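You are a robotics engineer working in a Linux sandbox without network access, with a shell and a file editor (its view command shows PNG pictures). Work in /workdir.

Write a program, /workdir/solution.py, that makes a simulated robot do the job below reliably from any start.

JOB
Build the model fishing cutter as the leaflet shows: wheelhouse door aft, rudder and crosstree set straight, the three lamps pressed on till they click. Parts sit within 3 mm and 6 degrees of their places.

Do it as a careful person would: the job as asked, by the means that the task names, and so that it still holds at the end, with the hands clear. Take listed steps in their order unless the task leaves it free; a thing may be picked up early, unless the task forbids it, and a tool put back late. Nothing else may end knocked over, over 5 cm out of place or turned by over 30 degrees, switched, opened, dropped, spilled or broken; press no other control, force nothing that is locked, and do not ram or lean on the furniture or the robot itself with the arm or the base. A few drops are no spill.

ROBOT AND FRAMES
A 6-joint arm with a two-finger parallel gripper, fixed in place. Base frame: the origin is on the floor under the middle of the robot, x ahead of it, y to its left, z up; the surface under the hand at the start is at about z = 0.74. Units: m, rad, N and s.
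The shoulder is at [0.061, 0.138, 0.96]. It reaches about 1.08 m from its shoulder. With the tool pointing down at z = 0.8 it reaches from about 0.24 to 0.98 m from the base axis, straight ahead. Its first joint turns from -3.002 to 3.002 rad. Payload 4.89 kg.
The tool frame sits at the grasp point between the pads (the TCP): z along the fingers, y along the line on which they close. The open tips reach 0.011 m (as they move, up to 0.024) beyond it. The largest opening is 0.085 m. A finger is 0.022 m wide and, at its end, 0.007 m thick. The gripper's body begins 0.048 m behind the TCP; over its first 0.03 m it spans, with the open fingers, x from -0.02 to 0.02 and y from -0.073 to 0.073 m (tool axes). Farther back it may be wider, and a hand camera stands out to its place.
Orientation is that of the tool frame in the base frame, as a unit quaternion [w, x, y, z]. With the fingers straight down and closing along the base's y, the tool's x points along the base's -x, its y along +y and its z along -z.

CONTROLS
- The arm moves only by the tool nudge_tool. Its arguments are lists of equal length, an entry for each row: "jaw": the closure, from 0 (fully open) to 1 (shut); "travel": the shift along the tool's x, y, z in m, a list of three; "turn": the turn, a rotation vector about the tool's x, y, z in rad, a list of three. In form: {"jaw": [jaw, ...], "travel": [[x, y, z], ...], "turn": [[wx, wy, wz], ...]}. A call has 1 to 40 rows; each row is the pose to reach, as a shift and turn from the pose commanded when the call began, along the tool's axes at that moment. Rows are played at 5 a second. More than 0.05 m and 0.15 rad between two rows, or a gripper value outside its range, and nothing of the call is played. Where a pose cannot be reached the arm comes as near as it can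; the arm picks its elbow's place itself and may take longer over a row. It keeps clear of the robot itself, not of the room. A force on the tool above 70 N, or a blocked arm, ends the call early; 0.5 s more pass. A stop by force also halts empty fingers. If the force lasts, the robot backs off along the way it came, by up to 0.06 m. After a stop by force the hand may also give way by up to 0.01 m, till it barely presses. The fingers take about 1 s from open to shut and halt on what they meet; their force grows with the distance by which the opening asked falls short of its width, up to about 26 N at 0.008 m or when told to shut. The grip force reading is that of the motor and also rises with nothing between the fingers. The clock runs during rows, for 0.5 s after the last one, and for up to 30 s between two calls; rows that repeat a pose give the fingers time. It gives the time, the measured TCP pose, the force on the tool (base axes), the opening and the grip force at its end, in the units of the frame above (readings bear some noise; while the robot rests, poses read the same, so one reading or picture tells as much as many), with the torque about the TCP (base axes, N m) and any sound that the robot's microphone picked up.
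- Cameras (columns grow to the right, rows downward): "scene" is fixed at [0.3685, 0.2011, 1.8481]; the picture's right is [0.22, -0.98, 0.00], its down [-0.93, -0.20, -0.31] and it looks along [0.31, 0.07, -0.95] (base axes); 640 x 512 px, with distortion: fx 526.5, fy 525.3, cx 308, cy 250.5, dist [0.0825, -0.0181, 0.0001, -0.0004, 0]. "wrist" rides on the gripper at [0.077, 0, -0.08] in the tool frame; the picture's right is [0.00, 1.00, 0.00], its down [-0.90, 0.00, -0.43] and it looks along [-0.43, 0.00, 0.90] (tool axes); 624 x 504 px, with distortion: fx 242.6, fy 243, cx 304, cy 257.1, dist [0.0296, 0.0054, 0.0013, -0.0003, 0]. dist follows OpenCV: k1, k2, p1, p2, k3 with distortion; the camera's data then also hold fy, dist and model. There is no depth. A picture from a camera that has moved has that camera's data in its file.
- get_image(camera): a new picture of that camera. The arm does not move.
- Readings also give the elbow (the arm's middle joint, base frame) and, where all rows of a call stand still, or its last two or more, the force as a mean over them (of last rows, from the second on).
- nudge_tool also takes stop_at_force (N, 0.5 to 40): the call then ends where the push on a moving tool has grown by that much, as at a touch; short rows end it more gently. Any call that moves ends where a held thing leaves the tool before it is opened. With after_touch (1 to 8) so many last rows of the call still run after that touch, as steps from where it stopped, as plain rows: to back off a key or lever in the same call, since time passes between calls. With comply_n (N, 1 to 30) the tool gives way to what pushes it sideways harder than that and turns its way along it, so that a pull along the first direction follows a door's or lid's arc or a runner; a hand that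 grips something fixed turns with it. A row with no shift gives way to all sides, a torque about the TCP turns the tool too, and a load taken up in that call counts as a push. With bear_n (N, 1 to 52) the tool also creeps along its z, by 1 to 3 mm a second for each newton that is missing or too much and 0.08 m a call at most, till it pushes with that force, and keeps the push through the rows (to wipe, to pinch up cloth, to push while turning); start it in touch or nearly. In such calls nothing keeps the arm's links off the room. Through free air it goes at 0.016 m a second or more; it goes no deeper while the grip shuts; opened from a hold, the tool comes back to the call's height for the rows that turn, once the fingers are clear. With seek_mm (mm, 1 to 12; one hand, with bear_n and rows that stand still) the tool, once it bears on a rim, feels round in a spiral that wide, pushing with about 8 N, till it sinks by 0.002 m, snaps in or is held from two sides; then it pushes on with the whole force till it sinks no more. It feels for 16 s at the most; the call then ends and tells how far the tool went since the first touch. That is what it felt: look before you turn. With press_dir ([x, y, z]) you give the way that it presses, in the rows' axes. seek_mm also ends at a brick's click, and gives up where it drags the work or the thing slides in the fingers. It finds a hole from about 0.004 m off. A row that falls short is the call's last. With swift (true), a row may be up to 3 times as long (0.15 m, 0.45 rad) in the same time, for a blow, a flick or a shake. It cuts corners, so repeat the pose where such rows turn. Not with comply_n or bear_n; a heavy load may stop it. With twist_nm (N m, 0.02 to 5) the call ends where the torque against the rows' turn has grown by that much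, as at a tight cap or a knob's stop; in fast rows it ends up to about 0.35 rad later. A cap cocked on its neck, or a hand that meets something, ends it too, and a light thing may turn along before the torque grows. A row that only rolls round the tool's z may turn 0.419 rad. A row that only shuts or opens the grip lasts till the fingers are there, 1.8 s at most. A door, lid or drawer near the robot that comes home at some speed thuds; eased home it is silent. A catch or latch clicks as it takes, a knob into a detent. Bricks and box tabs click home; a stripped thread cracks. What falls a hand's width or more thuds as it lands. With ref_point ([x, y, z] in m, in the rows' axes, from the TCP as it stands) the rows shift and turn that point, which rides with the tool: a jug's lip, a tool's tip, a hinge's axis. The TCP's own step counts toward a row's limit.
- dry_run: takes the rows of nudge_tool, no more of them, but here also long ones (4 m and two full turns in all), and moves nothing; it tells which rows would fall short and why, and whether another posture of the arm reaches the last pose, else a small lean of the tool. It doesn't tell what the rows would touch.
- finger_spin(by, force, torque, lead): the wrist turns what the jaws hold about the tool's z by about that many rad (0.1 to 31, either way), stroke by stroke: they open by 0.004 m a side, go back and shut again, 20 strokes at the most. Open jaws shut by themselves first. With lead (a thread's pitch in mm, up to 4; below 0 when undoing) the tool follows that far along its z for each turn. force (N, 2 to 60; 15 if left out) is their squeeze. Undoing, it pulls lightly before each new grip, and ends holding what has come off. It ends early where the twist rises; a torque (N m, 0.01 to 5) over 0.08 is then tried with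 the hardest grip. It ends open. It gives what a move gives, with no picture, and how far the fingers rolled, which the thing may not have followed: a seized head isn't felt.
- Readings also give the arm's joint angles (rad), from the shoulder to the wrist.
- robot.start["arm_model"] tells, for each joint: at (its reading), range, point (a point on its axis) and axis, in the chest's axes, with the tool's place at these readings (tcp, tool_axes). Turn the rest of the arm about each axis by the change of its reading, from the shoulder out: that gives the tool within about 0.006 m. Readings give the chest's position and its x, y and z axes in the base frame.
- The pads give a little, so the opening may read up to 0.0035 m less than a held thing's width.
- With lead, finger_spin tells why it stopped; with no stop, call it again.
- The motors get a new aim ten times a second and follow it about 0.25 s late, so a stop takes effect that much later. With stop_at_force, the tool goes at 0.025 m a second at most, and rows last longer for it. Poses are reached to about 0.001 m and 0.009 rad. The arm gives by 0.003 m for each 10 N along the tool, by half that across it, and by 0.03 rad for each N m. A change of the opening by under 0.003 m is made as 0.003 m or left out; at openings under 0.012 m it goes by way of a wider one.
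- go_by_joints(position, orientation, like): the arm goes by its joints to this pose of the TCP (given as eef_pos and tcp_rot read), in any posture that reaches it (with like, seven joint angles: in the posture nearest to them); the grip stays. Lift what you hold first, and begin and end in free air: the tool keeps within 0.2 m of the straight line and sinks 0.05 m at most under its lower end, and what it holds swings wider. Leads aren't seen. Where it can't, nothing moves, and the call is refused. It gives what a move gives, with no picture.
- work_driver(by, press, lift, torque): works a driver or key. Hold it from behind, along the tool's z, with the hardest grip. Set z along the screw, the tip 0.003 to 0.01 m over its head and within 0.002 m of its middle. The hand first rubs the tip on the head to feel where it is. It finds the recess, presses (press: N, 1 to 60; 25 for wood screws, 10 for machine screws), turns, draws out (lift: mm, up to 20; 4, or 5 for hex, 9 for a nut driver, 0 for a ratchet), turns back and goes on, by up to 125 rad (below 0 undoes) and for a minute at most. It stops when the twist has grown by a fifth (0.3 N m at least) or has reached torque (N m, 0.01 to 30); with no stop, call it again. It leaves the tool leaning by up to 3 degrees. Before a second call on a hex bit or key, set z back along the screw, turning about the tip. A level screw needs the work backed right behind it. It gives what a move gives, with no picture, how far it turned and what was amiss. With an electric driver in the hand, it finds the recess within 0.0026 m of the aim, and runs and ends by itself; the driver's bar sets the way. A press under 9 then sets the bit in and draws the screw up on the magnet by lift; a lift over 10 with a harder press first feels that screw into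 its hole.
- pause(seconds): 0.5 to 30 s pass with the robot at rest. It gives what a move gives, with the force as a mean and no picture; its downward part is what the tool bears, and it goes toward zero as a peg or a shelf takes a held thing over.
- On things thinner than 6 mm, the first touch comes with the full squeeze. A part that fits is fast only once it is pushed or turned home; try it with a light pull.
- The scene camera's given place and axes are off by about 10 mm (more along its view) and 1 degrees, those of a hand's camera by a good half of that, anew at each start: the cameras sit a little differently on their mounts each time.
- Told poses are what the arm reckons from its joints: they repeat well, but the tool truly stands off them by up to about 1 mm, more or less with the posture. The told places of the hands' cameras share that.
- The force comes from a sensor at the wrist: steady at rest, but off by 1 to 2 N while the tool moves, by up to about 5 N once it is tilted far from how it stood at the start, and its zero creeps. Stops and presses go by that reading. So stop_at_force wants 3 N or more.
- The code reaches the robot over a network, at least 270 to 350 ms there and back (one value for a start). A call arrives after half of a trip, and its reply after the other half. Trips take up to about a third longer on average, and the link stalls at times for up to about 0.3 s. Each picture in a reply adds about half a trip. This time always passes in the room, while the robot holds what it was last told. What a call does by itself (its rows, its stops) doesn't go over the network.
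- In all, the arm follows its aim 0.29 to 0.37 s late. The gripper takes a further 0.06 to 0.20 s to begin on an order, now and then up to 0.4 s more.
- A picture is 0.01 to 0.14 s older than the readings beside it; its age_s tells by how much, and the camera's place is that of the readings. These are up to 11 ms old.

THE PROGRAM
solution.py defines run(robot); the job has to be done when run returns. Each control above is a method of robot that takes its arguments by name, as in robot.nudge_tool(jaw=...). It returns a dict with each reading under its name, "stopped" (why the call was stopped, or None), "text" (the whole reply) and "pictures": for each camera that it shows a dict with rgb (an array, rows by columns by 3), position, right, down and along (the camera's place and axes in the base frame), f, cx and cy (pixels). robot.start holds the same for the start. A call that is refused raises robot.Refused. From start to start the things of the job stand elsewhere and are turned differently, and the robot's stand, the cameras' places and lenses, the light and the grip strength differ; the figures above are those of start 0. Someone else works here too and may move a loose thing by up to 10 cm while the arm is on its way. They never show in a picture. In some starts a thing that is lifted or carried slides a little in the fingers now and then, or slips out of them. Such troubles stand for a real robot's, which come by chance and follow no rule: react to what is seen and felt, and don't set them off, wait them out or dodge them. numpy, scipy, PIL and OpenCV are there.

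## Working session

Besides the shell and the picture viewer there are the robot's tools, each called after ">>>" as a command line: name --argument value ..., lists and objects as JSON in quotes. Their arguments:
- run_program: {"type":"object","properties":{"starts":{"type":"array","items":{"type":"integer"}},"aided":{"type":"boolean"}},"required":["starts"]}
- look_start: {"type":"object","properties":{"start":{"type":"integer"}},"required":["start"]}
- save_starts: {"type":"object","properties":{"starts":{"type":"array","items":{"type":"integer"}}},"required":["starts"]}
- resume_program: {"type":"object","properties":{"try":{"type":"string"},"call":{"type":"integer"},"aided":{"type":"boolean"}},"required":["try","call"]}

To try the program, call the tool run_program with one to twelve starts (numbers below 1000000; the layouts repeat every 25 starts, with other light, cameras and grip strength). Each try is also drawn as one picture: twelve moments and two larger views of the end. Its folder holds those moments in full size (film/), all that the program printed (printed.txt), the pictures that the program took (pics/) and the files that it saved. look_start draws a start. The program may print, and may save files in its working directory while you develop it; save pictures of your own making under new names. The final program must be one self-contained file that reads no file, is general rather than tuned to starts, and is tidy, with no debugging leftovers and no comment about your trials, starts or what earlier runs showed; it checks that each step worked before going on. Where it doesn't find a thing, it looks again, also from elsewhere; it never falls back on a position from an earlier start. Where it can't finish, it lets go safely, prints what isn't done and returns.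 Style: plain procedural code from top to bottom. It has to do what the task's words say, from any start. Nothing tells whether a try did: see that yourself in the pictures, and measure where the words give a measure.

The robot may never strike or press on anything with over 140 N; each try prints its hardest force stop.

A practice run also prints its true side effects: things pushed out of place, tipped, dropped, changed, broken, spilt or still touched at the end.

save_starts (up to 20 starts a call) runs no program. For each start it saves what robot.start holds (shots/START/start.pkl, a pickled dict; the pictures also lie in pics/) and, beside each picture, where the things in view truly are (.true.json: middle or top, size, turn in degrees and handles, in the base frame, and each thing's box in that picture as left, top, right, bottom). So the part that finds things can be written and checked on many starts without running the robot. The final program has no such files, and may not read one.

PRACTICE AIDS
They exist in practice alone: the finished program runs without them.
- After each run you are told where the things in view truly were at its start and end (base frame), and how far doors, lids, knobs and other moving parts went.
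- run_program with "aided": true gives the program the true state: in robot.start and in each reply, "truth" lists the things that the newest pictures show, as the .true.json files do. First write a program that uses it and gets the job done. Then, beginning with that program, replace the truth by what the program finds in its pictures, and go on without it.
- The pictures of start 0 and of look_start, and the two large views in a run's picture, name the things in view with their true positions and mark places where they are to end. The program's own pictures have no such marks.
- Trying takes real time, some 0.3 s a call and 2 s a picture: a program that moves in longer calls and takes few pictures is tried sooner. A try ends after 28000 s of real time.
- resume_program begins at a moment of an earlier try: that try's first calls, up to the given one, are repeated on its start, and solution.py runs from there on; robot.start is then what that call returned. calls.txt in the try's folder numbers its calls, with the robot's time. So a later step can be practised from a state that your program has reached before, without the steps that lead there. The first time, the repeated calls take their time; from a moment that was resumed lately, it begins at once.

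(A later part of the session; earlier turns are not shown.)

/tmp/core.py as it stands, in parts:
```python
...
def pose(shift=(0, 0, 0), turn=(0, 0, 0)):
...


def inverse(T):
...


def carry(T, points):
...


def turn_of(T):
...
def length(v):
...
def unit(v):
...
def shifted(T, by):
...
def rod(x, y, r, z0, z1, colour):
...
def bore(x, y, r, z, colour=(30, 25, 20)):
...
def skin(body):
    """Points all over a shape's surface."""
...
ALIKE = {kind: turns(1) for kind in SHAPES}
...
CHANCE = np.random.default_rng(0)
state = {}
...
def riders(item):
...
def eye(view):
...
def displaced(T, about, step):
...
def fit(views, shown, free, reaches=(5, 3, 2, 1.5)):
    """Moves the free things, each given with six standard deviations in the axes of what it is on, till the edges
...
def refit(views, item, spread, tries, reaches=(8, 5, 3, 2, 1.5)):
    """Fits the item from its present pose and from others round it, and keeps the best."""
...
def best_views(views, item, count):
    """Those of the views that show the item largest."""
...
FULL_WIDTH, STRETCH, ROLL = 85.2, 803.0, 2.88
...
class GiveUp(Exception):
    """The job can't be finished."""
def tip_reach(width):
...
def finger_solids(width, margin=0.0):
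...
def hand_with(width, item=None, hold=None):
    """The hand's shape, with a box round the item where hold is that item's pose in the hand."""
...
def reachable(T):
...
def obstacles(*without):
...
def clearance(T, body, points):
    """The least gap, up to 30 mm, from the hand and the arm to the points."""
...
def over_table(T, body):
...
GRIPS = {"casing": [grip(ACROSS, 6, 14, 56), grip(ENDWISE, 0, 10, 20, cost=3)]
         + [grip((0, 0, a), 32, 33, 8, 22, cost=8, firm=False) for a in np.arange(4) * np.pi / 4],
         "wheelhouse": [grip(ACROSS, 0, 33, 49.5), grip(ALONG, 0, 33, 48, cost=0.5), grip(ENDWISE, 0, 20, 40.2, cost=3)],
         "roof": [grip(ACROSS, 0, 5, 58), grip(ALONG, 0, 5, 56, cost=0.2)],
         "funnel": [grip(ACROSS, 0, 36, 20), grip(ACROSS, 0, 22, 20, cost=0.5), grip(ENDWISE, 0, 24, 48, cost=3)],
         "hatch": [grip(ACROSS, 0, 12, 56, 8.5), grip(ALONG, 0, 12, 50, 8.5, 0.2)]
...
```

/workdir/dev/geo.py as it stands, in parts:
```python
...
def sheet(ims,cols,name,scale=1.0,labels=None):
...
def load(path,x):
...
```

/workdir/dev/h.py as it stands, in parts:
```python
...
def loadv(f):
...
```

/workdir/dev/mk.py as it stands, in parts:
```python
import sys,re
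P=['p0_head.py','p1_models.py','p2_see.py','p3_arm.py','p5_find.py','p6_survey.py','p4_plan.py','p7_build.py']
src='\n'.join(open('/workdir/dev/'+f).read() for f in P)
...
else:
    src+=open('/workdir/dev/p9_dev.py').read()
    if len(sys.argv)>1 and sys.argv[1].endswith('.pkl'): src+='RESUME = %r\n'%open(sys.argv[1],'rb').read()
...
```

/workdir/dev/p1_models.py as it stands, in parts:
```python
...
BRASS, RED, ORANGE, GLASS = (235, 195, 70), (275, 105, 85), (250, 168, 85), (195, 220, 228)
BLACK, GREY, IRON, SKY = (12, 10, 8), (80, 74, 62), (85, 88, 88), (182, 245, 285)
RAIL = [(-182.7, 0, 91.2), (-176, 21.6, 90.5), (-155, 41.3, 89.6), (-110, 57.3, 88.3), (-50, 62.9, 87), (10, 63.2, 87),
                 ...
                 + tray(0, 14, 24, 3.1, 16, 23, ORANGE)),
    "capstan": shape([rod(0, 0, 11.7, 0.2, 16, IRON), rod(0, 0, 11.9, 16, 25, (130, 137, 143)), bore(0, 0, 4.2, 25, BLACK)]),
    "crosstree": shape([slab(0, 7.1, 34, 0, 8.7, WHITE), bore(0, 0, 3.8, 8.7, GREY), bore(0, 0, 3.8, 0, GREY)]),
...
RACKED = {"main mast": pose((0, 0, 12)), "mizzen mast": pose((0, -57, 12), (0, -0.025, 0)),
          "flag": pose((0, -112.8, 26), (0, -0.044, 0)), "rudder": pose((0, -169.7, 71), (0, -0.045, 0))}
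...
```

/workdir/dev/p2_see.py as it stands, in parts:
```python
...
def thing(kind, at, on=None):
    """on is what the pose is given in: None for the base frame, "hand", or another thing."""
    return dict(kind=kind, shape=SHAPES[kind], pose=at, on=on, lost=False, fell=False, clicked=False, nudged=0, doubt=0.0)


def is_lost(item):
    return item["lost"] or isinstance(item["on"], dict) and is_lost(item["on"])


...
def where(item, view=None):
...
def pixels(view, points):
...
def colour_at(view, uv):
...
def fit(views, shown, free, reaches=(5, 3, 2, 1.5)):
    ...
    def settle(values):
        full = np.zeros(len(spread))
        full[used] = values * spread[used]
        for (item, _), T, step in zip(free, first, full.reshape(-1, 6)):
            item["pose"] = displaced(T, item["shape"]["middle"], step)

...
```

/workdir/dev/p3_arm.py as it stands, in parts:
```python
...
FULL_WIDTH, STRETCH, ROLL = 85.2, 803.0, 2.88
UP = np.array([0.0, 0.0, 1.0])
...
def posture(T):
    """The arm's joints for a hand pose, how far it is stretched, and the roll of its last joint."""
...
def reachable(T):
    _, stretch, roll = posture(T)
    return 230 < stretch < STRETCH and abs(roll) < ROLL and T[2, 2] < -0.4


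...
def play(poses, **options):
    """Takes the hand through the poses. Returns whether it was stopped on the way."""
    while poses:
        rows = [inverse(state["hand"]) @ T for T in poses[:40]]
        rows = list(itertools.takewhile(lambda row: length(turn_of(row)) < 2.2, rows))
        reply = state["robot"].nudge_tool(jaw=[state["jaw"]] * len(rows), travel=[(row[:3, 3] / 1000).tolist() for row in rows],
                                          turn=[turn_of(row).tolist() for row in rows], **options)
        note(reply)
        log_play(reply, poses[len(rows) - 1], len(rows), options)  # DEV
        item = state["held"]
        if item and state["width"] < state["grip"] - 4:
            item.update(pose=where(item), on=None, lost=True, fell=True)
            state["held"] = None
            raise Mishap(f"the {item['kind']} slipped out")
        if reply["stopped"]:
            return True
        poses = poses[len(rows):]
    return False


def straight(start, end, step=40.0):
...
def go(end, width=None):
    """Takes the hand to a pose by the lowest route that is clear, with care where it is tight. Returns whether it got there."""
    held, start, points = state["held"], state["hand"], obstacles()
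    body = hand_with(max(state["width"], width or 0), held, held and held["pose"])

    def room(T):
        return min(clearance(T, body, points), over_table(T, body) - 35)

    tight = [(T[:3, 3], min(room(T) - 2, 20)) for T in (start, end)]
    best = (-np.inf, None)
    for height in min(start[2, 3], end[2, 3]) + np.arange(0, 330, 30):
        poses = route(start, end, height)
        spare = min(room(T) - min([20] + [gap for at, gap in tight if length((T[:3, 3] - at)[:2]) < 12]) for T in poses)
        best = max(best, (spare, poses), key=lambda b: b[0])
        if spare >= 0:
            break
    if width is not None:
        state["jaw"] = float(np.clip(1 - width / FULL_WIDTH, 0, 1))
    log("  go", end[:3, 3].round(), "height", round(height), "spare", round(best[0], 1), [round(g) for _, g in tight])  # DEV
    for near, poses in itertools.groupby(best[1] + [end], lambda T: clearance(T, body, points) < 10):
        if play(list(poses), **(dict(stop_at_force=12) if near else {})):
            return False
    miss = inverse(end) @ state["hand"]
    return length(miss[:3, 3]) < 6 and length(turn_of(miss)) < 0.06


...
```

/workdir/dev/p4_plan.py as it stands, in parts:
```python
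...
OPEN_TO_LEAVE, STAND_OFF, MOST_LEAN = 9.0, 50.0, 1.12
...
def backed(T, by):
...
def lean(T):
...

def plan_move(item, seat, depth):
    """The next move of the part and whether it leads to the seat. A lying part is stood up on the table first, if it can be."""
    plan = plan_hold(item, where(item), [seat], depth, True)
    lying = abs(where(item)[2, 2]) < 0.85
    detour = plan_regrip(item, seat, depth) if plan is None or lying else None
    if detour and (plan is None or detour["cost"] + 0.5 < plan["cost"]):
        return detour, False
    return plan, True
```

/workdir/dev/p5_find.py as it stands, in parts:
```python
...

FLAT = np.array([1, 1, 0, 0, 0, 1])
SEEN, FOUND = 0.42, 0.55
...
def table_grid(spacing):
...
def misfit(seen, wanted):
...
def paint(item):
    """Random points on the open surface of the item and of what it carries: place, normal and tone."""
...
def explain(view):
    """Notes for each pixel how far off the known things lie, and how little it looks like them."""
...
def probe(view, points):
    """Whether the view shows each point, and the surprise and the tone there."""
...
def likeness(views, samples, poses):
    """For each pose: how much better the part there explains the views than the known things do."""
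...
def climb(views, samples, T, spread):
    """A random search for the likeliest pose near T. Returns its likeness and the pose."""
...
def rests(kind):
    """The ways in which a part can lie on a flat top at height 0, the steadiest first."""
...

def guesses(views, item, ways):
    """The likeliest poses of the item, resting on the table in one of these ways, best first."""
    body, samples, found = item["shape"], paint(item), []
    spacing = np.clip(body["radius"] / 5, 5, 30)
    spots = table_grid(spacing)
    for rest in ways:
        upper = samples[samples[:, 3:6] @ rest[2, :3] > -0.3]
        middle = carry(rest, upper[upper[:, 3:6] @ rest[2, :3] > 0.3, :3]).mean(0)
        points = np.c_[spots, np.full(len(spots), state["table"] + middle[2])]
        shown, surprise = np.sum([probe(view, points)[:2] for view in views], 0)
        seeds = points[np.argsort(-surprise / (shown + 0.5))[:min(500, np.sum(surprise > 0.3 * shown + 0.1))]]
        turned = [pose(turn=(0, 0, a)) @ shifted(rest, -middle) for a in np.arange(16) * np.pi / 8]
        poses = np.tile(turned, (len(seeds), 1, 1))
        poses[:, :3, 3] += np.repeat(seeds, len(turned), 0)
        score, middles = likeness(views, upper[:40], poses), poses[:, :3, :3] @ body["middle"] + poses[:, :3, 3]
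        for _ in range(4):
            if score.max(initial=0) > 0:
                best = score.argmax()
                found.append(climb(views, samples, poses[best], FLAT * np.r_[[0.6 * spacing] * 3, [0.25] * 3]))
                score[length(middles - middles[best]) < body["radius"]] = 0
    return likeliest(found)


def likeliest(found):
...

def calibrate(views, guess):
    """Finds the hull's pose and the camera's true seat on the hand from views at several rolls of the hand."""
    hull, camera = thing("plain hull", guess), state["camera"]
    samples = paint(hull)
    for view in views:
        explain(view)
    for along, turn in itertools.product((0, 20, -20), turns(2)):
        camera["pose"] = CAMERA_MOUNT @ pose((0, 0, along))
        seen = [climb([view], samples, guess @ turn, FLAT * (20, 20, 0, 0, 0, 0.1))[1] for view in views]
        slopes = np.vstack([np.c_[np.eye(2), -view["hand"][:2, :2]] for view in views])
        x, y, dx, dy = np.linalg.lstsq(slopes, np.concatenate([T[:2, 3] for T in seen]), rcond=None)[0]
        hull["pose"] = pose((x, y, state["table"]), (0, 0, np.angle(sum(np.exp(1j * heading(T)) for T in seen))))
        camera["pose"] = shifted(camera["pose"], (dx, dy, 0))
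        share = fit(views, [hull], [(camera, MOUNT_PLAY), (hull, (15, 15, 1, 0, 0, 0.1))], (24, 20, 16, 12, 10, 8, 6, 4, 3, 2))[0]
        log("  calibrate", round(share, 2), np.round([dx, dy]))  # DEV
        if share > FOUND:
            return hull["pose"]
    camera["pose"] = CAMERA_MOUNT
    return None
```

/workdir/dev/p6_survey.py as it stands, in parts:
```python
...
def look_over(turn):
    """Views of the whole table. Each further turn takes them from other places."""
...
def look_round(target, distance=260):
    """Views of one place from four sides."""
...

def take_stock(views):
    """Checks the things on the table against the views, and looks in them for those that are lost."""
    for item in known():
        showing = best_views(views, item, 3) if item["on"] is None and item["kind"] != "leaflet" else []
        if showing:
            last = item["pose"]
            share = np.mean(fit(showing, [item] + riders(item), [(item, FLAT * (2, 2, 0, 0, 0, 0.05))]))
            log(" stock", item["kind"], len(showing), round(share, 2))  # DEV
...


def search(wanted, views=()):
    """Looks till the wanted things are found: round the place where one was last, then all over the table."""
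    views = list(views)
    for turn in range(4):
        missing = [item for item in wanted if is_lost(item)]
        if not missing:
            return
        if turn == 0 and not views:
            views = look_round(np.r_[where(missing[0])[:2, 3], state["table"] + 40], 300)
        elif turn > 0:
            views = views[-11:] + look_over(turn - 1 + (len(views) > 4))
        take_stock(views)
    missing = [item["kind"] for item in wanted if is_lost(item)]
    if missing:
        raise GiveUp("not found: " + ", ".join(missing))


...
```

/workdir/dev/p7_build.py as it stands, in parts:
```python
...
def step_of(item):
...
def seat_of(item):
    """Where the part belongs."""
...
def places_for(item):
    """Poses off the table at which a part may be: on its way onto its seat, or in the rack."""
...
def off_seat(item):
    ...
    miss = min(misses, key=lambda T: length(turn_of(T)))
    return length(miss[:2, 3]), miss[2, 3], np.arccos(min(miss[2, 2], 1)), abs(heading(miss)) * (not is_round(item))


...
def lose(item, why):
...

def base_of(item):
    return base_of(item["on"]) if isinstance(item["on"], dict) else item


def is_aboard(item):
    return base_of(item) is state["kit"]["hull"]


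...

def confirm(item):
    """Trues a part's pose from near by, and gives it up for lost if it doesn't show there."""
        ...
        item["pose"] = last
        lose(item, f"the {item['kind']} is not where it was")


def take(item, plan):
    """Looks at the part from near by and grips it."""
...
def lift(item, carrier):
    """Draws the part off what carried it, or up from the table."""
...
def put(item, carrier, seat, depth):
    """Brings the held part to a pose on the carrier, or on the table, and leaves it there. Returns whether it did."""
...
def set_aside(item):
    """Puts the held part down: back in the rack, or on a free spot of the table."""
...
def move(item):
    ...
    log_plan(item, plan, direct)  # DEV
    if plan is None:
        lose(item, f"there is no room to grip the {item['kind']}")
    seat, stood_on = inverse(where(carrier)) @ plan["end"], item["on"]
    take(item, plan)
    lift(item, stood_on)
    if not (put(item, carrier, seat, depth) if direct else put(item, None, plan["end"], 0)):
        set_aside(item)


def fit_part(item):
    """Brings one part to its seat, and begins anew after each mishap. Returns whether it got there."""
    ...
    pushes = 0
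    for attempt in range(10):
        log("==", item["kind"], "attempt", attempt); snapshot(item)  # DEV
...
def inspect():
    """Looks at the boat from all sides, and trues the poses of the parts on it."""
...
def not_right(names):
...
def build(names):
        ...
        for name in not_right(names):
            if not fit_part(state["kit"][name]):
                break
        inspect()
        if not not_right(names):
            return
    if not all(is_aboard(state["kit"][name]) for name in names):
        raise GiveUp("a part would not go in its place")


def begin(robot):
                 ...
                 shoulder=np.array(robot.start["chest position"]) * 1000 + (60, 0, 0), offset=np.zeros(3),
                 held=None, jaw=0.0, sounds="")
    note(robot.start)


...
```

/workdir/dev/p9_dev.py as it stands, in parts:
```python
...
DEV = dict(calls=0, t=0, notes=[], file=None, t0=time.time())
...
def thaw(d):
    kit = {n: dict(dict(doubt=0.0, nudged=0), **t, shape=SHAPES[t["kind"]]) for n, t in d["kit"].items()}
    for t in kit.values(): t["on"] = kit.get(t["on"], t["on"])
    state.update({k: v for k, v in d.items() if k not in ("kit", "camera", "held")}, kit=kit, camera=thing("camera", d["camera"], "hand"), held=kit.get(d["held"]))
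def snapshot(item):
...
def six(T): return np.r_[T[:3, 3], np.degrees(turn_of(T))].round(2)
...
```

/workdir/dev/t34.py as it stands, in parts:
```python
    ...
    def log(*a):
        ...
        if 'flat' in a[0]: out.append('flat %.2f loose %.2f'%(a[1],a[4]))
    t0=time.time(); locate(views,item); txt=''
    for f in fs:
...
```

```bash
cd /workdir/dev; cp ../dev_bak1/p5_find.py p5_find.py; python - <<'E'
def sub(f,a,b):
    s=open(f).read(); assert s.count(a)==1,(f,a,s.count(a)); open(f,'w').write(s.replace(a,b))
s=open('p5_find.py').read()
a=s.index('def guesses(views'); b=s.index('def calibrate(')
new='''def likeliest(found, count):
    found = sorted((guess for guess in found if guess[0] > 0.02), key=lambda guess: -guess[0])
    return [guess for guess in found[:count] if guess[0] > 0.4 * found[0][0]]


def guesses(views, item, ways):
    """The likeliest poses of the item, resting on the table in one of these ways: likeness, pose and its freedom."""
    body, samples, found = item["shape"], paint(item), []
    spacing = np.clip(body["radius"] / 5, 5, 30)
    spots = table_grid(spacing)
    for rest in ways:
        upper = samples[samples[:, 3:6] @ rest[2, :3] > -0.3]
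        middle = carry(rest, upper[upper[:, 3:6] @ rest[2, :3] > 0.3, :3]).mean(0)
        points = np.c_[spots, np.full(len(spots), state["table"] + middle[2])]
        shown, surprise = np.sum([probe(view, points)[:2] for view in views], 0)
        seeds = points[np.argsort(-surprise / (shown + 0.5))[:min(500, np.sum(surprise > 0.3 * shown + 0.1))]]
        turned = [pose(turn=(0, 0, a)) @ shifted(rest, -middle) for a in np.arange(16) * np.pi / 8]
        poses = np.tile(turned, (len(seeds), 1, 1))
        poses[:, :3, 3] += np.repeat(seeds, len(turned), 0)
        score, middles = likeness(views, upper[:40], poses), poses[:, :3, :3] @ body["middle"] + poses[:, :3, 3]
        for _ in range(4):
            if score.max(initial=0) > 0:
                best = score.argmax()
                found.append(climb(views, samples, poses[best], FLAT * np.r_[[0.6 * spacing] * 3, [0.25] * 3]) + (FLAT,))
                score[length(middles - middles[best]) < body["radius"]] = 0
    return likeliest(found, 6)


def loose_guesses(views, item):
    """The same for a part that lies on or leans against other things, near where it was last."""
    samples, spots = paint(item), table_grid(5)
    spots = spots[np.argsort(length(spots - item["pose"][:2, 3]))[:5000]]
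    points = np.vstack([np.c_[spots, np.full(len(spots), state["table"] + z)] for z in range(5, 190, 5)])
    shown = gain = 0
    for view in views:
        unlike = np.min([misfit(view["tones"], tone) for tone in np.unique(samples[:, 6:], axis=0)], 0)
        here, alike, _ = probe(dict(view, surprise=view["surprise"] - unlike), points)
        shown, gain = shown + here, gain + alike
    seeds, count = points[np.argsort(-gain / (shown + 1.5))[:400]], 16000
    poses = np.tile(np.eye(4), (count, 1, 1))
    poses[:, :3, :3] = Rotation.from_quat(CHANCE.normal(size=(count, 4))).as_matrix()
    poses[:, :3, 3] = CHANCE.choice(seeds, count) - np.einsum("nij,nj->ni", poses[:, :3, :3], CHANCE.choice(samples[:, :3], count))
    starts = list(poses[np.argsort(-likeness(views, samples[:40], poses))[:40]]) + [item["pose"]] + places_for(item)
    spread = np.r_[[item["shape"]["radius"] / 7] * 3, [0.3] * 3]
    found = likeliest([climb(views, samples[:100], T, spread) for T in starts], 16)
    found += [(0, T) for T in places_for(item)]
    return likeliest([climb(views, samples, T, spread / 2) + (LOOSE,) for _, T in found], 6)


def match(views, item, found):
    """Fits the item's edges at each guess, turned every way. Keeps the best pose and returns the share of edges found."""
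    body, samples, best = item["shape"], paint(item), (0, 0, item["pose"], None, None)
    slack = max(body["radius"] / 12, 3)
    reaches = (20, 14, 10, 7) * bool(slack > 8) + (5, 3, 2, 1.5)
    for (_, T, free), k in itertools.product(found, range(4)):
        spread = free * np.r_[[slack] * 3, [0.15] * 3]
        turn = UP * k * np.pi / 2 if free is FLAT else T[:3, k] * np.pi * (k < 3)
        score, item["pose"] = climb(views, samples, displaced(T, body["middle"], np.r_[0, 0, 0, turn]), spread)
        showing = best_views(views, item, 4)
        if score > 0.45 * found[0][0] and showing:
            share = np.mean(fit(showing, [item] + riders(item), [(item, 1.5 * spread)], reaches))
            log("      ", item["kind"], round(score, 2), round(share, 2), six(item["pose"]))  # DEV
            rank = share + 0.3 * score / found[0][0] + 0.1 * (free is FLAT and share > FOUND)
            best = max(best, (rank, share, item["pose"], showing, spread), key=lambda b: b[0])
    _, share, item["pose"], showing, spread = best
    for _ in range(3):
        if slack > 8 and 0 < share < FOUND + 0.1:
            share = refit(showing, item, 0.7 * spread, 5, reaches)
    return share


def locate(views, item):
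    """Looks for a lost thing in the views: first the way it usually lies, then every way, on other things too."""
    kind, last = item["kind"], item["pose"]
    for view in views:
        explain(view)
    share = 0
    if not item["fell"] and kind not in RACKED:
        share = match(views, item, guesses(views, item, rests(kind)[:1] if "lamp" in kind else [np.eye(4)]))
    if share < FOUND and kind in GRIPS:
        item["pose"] = last
        share = match(views, item, likeliest(guesses(views, item, rests(kind)) + loose_guesses(views, item), 12))
    item["lost"] = share < FOUND
    if item["lost"]:
        item["pose"] = last
    log(" locate", kind, round(share, 2), six(item["pose"]))  # DEV


'''
open('p5_find.py','w').write(s[:a]+new+s[b:])
sub('p5_find.py','FLAT = np.array([1, 1, 0, 0, 0, 1])','FLAT, LOOSE = np.array([1, 1, 0, 0, 0, 1]), np.ones(6)')
sub('p1_models.py','''rod(0, 0, 11.9, 16, 25, (130, 137, 143)), bore(0, 0, 4.2, 25, BLACK)]),''','''rod(0, 0, 11.9, 16, 25, STEEL), bore(0, 0, 4.2, 25, BLACK),
                      rod(0, 0, 11.7, 0, 0.2, STEEL), bore(0, 0, 4.2, 0, BLACK)]),''')
sub('p1_models.py','BLACK, GREY, IRON, SKY = (12, 10, 8), (80, 74, 62), (85, 88, 88), (182, 245, 285)','BLACK, GREY, IRON, STEEL, SKY = (12, 10, 8), (80, 74, 62), (85, 88, 88), (130, 137, 143), (182, 245, 285)')
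sub('p3_arm.py','''    _, stretch, roll = posture(T)
    return 230 < stretch < STRETCH and abs(roll) < ROLL and T[2, 2] < -0.4
''','''    joints, stretch, roll = posture(T)
    barred = any(length(joints[-1] - wrist) < 60 for wrist in state["barred"])
    return 230 < stretch < STRETCH and abs(roll) < ROLL and T[2, 2] < -0.4 and not barred
''')
sub('p3_arm.py','''    while poses:
        rows''','''    while poses:
        poses = straight(state["hand"], poses[0], 48) + poses[1:]
        rows''')
sub('p3_arm.py','''        if play(list(poses), **(dict(stop_at_force=12) if near else {})):
            return False
    miss = inverse(end) @ state["hand"]
    return length(miss[:3, 3]) < 6 and length(turn_of(miss)) < 0.06
''','''        poses = list(poses)
        if play(poses, **(dict(stop_at_force=12) if near else {})):
            return False
        miss = inverse(poses[-1]) @ state["hand"]
        if length(miss[:3, 3]) > 8 or length(turn_of(miss)) > 0.08:
            state["barred"].append(posture(end)[0][-1])
            log("!! barred", state["barred"][-1])  # DEV
            return False
    return True
''')
sub('p3_arm.py','''with care where it is tight. Returns whether it got there."""''','''with care where it is tight. Returns whether it got there.
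    Where the arm falls short, that place of its wrist is barred from then on."""''')
sub('p7_build.py','held=None, jaw=0.0, sounds="")','held=None, jaw=0.0, sounds="", barred=[])')
sub('p7_build.py','np.arccos(min(miss[2, 2], 1))','np.arccos(np.clip(miss[2, 2], -1, 1))')
sub('p9_dev.py','''    state.update({k: v''','''    state["barred"] = []
    state.update({k: v''')
E
sed -i "s/if 'flat' in a\[0\]: out.append.*/if 'locate' in a[0]: out.append(a[2])/" t34.py
(python t34.py 3 4 7 8 14 18 20 21 0 1 2 > /tmp/a.txt &  python t34.py 5 6 9 10 11 12 13 15 16 17 19 21 21 14 > /tmp/b.txt; wait); cat /tmp/a.txt /tmp/b.txt
```

```text
3 019_start50 casing  [np.float64(0.82)] err [ 0.8  0.7 -0.8] tilt 159 vs 158 17 s
4 019_start51 casing  [np.float64(0.88)] err [1.2 1.6 0.5] tilt 13 vs 13 20 s
7 019_start53 lifebuoy  [np.float64(0.58)] err [ 0.2 -0.2  0.1] tilt 47 vs 46 11 s
8 019_start53 flag  [np.float64(0.87)] err [-1.9  0.9  0. ] tilt 90 vs 90 11 s
14 019_start55 box LOST [np.float64(0.55)] err [ -9.8   9.  -47.8] tilt 46 vs 0 20 s
18 019_start58 green lamp  [np.float64(0.71)]  12 s
20 019_start60 hatch  [np.float64(0.7)] err [ 1.3 -0.   0.2] tilt 3 vs 1 14 s
21 019_start60 main mast  [np.float64(0.74)] err [0.7 0.1 0.3] tilt 0 vs 0 4 s
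0 012_start0 rudder  [np.float64(0.72)] err [ 0.6 -0.9  0.1] tilt 113 vs 113 13 s
1 012_start3 casing  [np.float64(0.91)] err [-1.9  0.1 -0.3] tilt 0 vs 0 20 s
2 012_start8 hatch  [np.float64(0.75)] err [ 5.4  0.6 15.4] tilt 3 vs 173 13 s
5 019_start53 wheelhouse  [np.float64(0.8)] err [-0.4 -0.2 -0. ] tilt 0 vs 0 24 s
6 019_start53 box  [np.float64(0.96)] err [-0.9  0.4 -0.4] tilt 0 vs 0 19 s
9 019_start55 wheelhouse  [np.float64(0.87)] err [-1.8 -0.6 -0.3] tilt 90 vs 89 31 s
10 019_start55 funnel  [np.float64(0.79)] err [-0.4 -1.5 -0.1] tilt 0 vs 0 13 s
11 019_start55 hatch  [np.float64(0.91)] err [-0.9 -0.9 -0.2] tilt 0 vs 0 13 s
12 019_start55 box  [np.float64(0.8)] err [-1.5 -1.2 -0.6] tilt 180 vs 180 23 s
13 019_start55 capstan  [np.float64(0.76)] err [-1.4 -1.1 -0.6] tilt 180 vs 180 13 s
15 019_start58 casing  [np.float64(0.9)] err [-0.6 -0.2  0.6] tilt 0 vs 0 17 s
16 019_start58 rudder  [np.float64(0.79)] err [-0.7 -0.7  0. ] tilt 87 vs 87 16 s
17 019_start58 rudder  [np.float64(0.9)] err [-0.9 -0.5  0. ] tilt 87 vs 87 27 s
19 019_start60 funnel  [np.float64(0.9)] err [ 0.2  1.  -1. ] tilt 90 vs 90 13 s
21 019_start60 main mast  [np.float64(0.71)] err [0.8 0.4 0.4] tilt 0 vs 0 8 s
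21 019_start60 main mast  [np.float64(0.75)] err [0.6 0.2 0.3] tilt 0 vs 0 5 s
14 019_start55 box LOST [np.float64(0.46)] err [ -9.8   9.  -47.8] tilt 46 vs 0 20 s
```

```bash
cd /workdir/dev; V=1 python t34.py 14 | cut -c1-120 | sort -k3,3 -r | head -12; python t35.py box
```

```text
14 019_start55 box  [np.float64(0.55)] err [-0.7 -1.1  0.3] tilt 46 vs 47 21 s
       box 0.45 0.58 [ 349.77 -696.16  852.96  126.56   34.3    20.01]
 locate box 0.55 [ 358.42 -712.52  835.93  -47.03  -10.27   26.3 ]
       box 0.54 0.55 [ 358.42 -712.52  835.93  -47.03  -10.27   26.3 ]
       box 0.5 0.55 [ 349.63 -695.88  853.46  -39.4   146.44  -65.86]
       box 0.47 0.52 [ 349.78 -696.02  853.04  126.12   33.56   17.87]
       box 0.54 0.51 [ 358.55 -712.51  836.17  -46.85  -10.46   26.52]
       box 0.54 0.51 [ 358.47 -712.48  836.01  -46.78  -10.36   26.41]
       box 0.49 0.5 [ 349.27 -695.48  854.17  -37.99  141.15  -72.18]
       box 0.49 0.5 [ 349.16 -695.47  853.61  -37.98  141.07  -69.23]
       box 0.48 0.5 [ 358.6  -712.42  835.96   14.31  -62.37 -140.04]
       box 0.48 0.49 [ 358.63 -712.46  836.16   14.12  -62.2  -140.09]
/workdir/runs/014_start31/v0233.pkl [133, 52, False]
/workdir/runs/014_start27/v0097.pkl [154, 61, False]
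/workdir/runs/014_start31/v0239.pkl [171, 51, False]
/workdir/runs/014_start29/v0193.pkl [170, 42, False]
/workdir/runs/014_start27/v0209.pkl [151, 35, False]
/workdir/runs/014_start31/v0247.pkl [170, 40, False]
/workdir/runs/014_start31/v0212.pkl [158, 35, False]
/workdir/runs/014_start31/v0201.pkl [158, 34, False]
```

View /workdir/v/a.png

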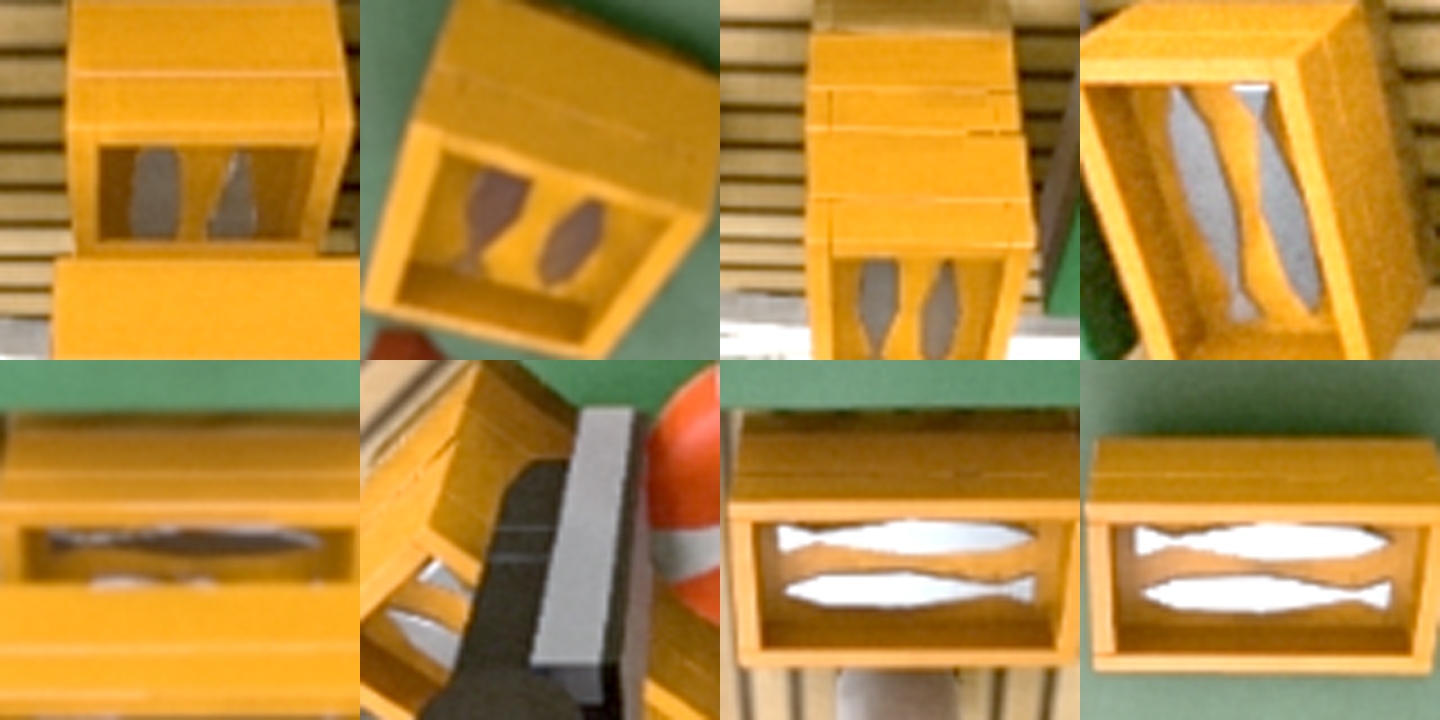

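```bash
cd /workdir/dev; cat > ed.py <<'E'
def sub(f,a,b):
    s=open(f).read(); assert s.count(a)==1,(f,a,s.count(a)); open(f,'w').write(s.replace(a,b))
E
python - <<'E'
from ed import sub
sub('p5_find.py','''            rank = share + 0.3 * score / found[0][0] + 0.1 * (free is FLAT and share > FOUND)
            best = max(best, (rank, share, item["pose"], showing, spread), key=lambda b: b[0])
''','''            rank = share + 0.3 * score / found[0][0] + 0.1 * (free is FLAT and share > FOUND)
            if over_table(item["pose"], body) > -4:
                best = max(best, (rank, share, item["pose"], showing, spread), key=lambda b: b[0])
''')
sub('p5_find.py','def locate(views, item):','def locate(views, item, enough):')
sub('p5_find.py','''    item["lost"] = share < FOUND
    if item["lost"]:
        item["pose"] = last
''','''    item["lost"] = share < enough
    if item["lost"]:
        item.update(pose=last, hint=item["pose"])
''')
sub('p6_survey.py','def take_stock(views):','def take_stock(views, enough):')
sub('p6_survey.py','            locate(views, item)','            locate(views, item, enough)')
s=open('p6_survey.py').read(); a=s.index('def search('); b=s.index('    missing = [item["kind"] for item in wanted')
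open('p6_survey.py','w').write(s[:a]+'''def search(wanted, views=()):
    """Looks till the wanted things are found: by turns round the place where one was last or seems to be, and all over the table."""
    views = list(views)
    for turn in range(5):
        missing = [base_of(item) for item in wanted if is_lost(item)]
        if not missing:
            return
        if turn % 2:
            views = views[-11:] + look_over(turn // 2 + (len(views) > 4))
        elif turn or not views:
            x, y, _ = carry(missing[0]["hint" if turn else "pose"], missing[0]["shape"]["middle"])
            views = views[-11:] + look_round(np.array([x, y, state["table"] + 40]), 300 - 20 * turn)
        take_stock(views, FOUND - 0.03 * turn)
'''+s[b:])
sub('p7_build.py','''def base_of(item):
    return base_of(item["on"]) if isinstance(item["on"], dict) else item


''','')
sub('p2_see.py','''def is_lost(item):
    return item["lost"] or isinstance(item["on"], dict) and is_lost(item["on"])
''','''def base_of(item):
    return base_of(item["on"]) if isinstance(item["on"], dict) else item


def is_lost(item):
    return base_of(item)["lost"]
''')
sub('p2_see.py','pose=at, on=on, lost=False,','pose=at, hint=at, on=on, lost=False,')
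sub('p9_dev.py','dict(doubt=0.0, nudged=0), **t,','dict(doubt=0.0, nudged=0, hint=t["pose"]), **t,')
sub('t34.py','locate(views,item)','locate(views,item,0.5)')

# rescue grip
sub('p4_plan.py','def plan_move(','''def pinch(surface, closing):
    """A random hand pose that closes along this direction on points of a part's surface: cost, pose and width, or None."""
    level = unit(np.cross(closing, UP))
    pitch = CHANCE.normal() * 0.45
    pointing = np.cross(closing, level) * np.cos(pitch) + level * np.sin(pitch)
    T = pose(CHANCE.choice(surface))
    T[:3, :3] = np.column_stack([np.cross(closing, pointing), closing, pointing])
    x, y, z = carry(inverse(T), surface).T
    between = (np.abs(x) < 10) & (z < 0.5) & (z > -30)
    low, high = y[between].min(), y[between].max()
    left, right = (np.c_[x, z][between & (np.abs(y - side) < 0.8)] for side in (low, high))
    opposed = left[KDTree(right).query(left)[0] < 2.5]
    if not len(opposed) or high - low > FULL_WIDTH - 6:
        return None
    cost = lean(T) ** 2 + 3 / len(opposed) + length(opposed.mean(0) - (x.mean(), z.mean())) / 12
    return cost, T @ pose((0, (low + high) / 2, 2.5 - tip_reach(high - low))), high - low


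def plan_rescue(item):
    """Any grip by which a part that lies awkwardly can be lifted clear, or None."""
    T, points = where(item), obstacles(item)
    surface = carry(T, skin(item["shape"]))
    axes = np.vstack([(T @ S)[:3, :3].T for S in ALIKE[item["kind"]]])
    axes = np.vstack([axes, -axes])[np.abs(np.tile(axes[:, 2], 2)) < 0.75]
    grips = [found for found in (pinch(surface, axis) for axis in CHANCE.choice(axes, 3000)) if found and reachable(found[1])]
    for least in (1.5, 0, -1.5):
        for _, hand, width in sorted(grips, key=lambda found: found[0]):
            opened, way = hand_with(width + 6), [hand, backed(hand, 20), backed(hand, STAND_OFF), shifted(hand, UP * 35)]
            if (over_table(hand, hand_with(width)) > 0 and clearance(hand, opened, surface) > 1.5
                    and all(reachable(W) and clearance(W, opened, points) > least for W in way)):
                return dict(hand=inverse(T) @ hand, width=width, opening=6)
    return None


def plan_move(''')
sub('p7_build.py','''    if plan is None:
        lose(item, f"there is no room to grip the {item['kind']}")
    seat, stood_on = inverse(where(carrier)) @ plan["end"], item["on"]
    take(item, plan)
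    lift(item, stood_on)
    if not (put(item, carrier, seat, depth) if direct else put(item, None, plan["end"], 0)):
        set_aside(item)
''','''    hold, stood_on, hull_at = plan or plan_rescue(item), item["on"], where(carrier)
    if hold is None:
        lose(item, f"there is no room to grip the {item['kind']}")
    log("  hold", round(hold["width"], 1), six(hold["hand"]))  # DEV
    take(item, hold)
    lift(item, stood_on)
    if not (plan and (put(item, carrier, inverse(hull_at) @ plan["end"], depth) if direct else put(item, None, plan["end"], 0))):
        set_aside(item)
        lose(item, f"the {item['kind']} was set aside")
'''.replace('hull_at','carrier_at'))
sub('p7_build.py','''def confirm(item):''','''def check_capstan(view, item):
    """Turns the capstan's pose over if it has to be. Both ends look alike, but its light rim is low if it stands upright."""
    middle = carry(where(item), item["shape"]["middle"])
    x, y, _ = eye(view) - middle
    angles, heights = np.meshgrid(np.arctan2(y, x) + np.linspace(-0.7, 0.7, 15), np.arange(-11.5, 1, 3))
    light = colour_at(view, pixels(view, middle + np.dstack([11.4 * np.cos(angles), 11.4 * np.sin(angles), heights])))
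    upright = light.mean((1, 2)) @ (-0.5, 1, 0, -1, 0.5)
    log("  capstan", round(upright), where(item)[2, 2].round(2))  # DEV
    if abs(where(item)[2, 2]) > 0.95 and upright * where(item)[2, 2] < -15:
        item["pose"] = displaced(np.eye(4), item["shape"]["middle"], np.r_[0, 0, 0, np.pi, 0, 0])


def confirm(item):'''.replace('item["pose"] = displaced','item["pose"] = item["pose"] @ displaced'))
sub('p7_build.py','''        lose(item, f"the {item['kind']} is not where it was")
''','''        lose(item, f"the {item['kind']} is not where it was")
    if item["kind"] == "capstan" and item["fell"]:
        check_capstan(views[0], item)
''')
sub('p7_build.py','for attempt in range(10):','for attempt in range(14):')
sub('p7_build.py','''            if not fit_part(state["kit"][name]):
                break
        inspect()
        if not not_right(names):
            return
    if not all(is_aboard(state["kit"][name]) for name in names):
        raise GiveUp("a part would not go in its place")
''','''            if not fit_part(state["kit"][name]):
                raise GiveUp(f"the {name} would not go in its place")
        inspect()
        if not not_right(names):
            return
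    if not all(is_aboard(state["kit"][name]) for name in names):
        raise GiveUp("a part does not stay in its place")
''')
E
cat > t38.py <<'E'
exec(open('h.py').read())
cases=pickle.load(open('/tmp/cases.pkl','rb'))
ims=[]
for i in map(int,sys.argv[1:]):
    r,kind,ns,old=cases[i]
    fs=['/workdir/runs/%s/v%04d.pkl'%(r,n) for n in ns]
    views=[loadv(f) for f in fs]
    for v in views: v['camera']=state['camera']
    item=[t for t in state['kit'].values() if t['kind']==kind and t['lost']][0]
    locate(views,item,0.45)
    t0=time.time(); p,d=plan_move(item,seat_of(item),step_of(item)[2]); t1=time.time(); q=plan_rescue(item)
    print(i,kind,'move',p and (round(p['cost'],1),d),round(t1-t0),'s rescue',q and (round(q['width'],1),six(q['hand']),round(np.degrees(lean(where(item)@q['hand'])))),round(time.time()-t1),'s',flush=True)
    if q:
        v=best_views(views,item,1)[0]; H=where(item)@q['hand']; c=pixels(v,carry(where(item),item['shape']['middle'])).astype(int); R=60
        P=np.pad(np.clip(v['rgb'],0,255).astype(np.uint8),((R,R),(R,R),(0,0))); im=cv2.resize(P[c[1]:c[1]+2*R,c[0]:c[0]+2*R],(360,360),interpolation=cv2.INTER_CUBIC)
        for s in finger_solids(q['width']+6)[:2]:
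            uv=(pixels(v,carry(H,s['corners']))-c+R)*3
            for a,b in itertools.combinations(range(8),2):
                if np.sum(np.abs(s['corners'][a]-s['corners'][b])>0.01)==1: cv2.line(im,tuple(uv[a].astype(int).tolist()),tuple(uv[b].astype(int).tolist()),(255,0,255),1)
        ims.append(im)
sheet(ims,4,'a.png')
E
python t38.py 3 4 7 8 14 18 21 2
```

```text
 locate casing 0.82 [742.   346.1  856.84  12.43 168.86  29.  ]
3 casing move None 3 s rescue (np.float64(56.0), array([-2.35,  0.  , -4.26, -0.  ,  7.78,  0.  ]), 20) 1 s
 locate casing 0.89 [ 525.35 -365.17  748.68   13.02    2.19   -6.57]
4 casing move (np.float64(1.6), True) 0 s rescue (np.float64(56.0), array([ -1.7 ,  -0.  ,  21.98, 179.78,   0.  ,   8.83]), 13) 1 s
 locate lifebuoy 0.57 [ 436.51 -584.32  833.41  -37.27  -28.76   16.75]
7 lifebuoy move (np.float64(2.3), False) 18 s rescue (np.float64(33.4), array([   3.11,   -5.38,   16.17, -130.14,   75.14,   51.41]), 4) 1 s
 locate flag 0.87 [ 703.62 -345.49  758.65  -77.9   -50.09   38.11]
8 flag move None 1 s rescue (np.float64(49.7), array([-17.85, -16.65,  13.22, -67.61, -67.61, -70.34]), 9) 1 s
 locate box 0.53 [ 349.59 -695.78  853.55  -39.61  147.2   -65.  ]
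14 box move None 1 s rescue (np.float64(28.0), array([ -0.  , -15.32, -10.46, -36.01,  36.01,  84.68]), 3) 2 s
 locate green lamp 0.69 [ 319.34 -747.95  831.79    5.06   29.84   56.83]
18 green lamp move (np.float64(3.7), True) 1 s rescue (np.float64(14.1), array([ -4.87,   4.87,  30.48,  60.42, 145.86, -12.53]), 6) 4 s
 locate main mast 0.3 [ 483.33 -717.31  907.9     0.12   -0.28 -172.09]
21 main mast move (np.float64(0.7), True) 0 s rescue (np.float64(10.8), array([   6.24,    1.67,   67.27,   20.75, -157.62,    3.88]), 21) 1 s
 locate hatch 0.58 [ 139.04 -725.47  740.54   -0.     -0.   -113.9 ]
2 hatch move (np.float64(3.3), True) 1 s rescue (np.float64(50.0), array([   0.  ,   -6.22,   28.77, -119.36,  119.36,   15.56]), 15) 2 s
```

View /workdir/v/a.png

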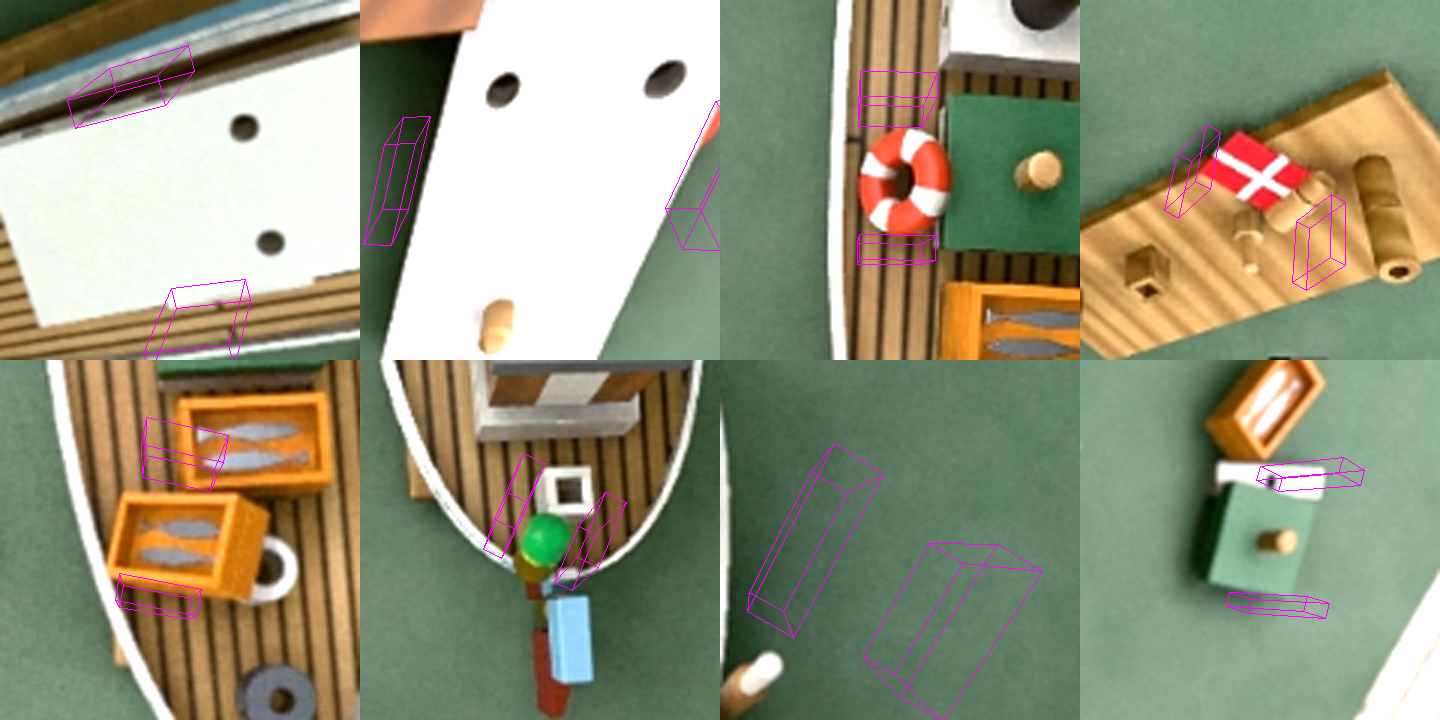

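```bash
cd /workdir/dev; python mk.py; cat drop.py >> ../solution.py; python -c "compile(open('/workdir/solution.py').read(),'s','exec')"; python -m pyflakes ../solution.py 2>/dev/null | head
```

```text
1739 lines
```

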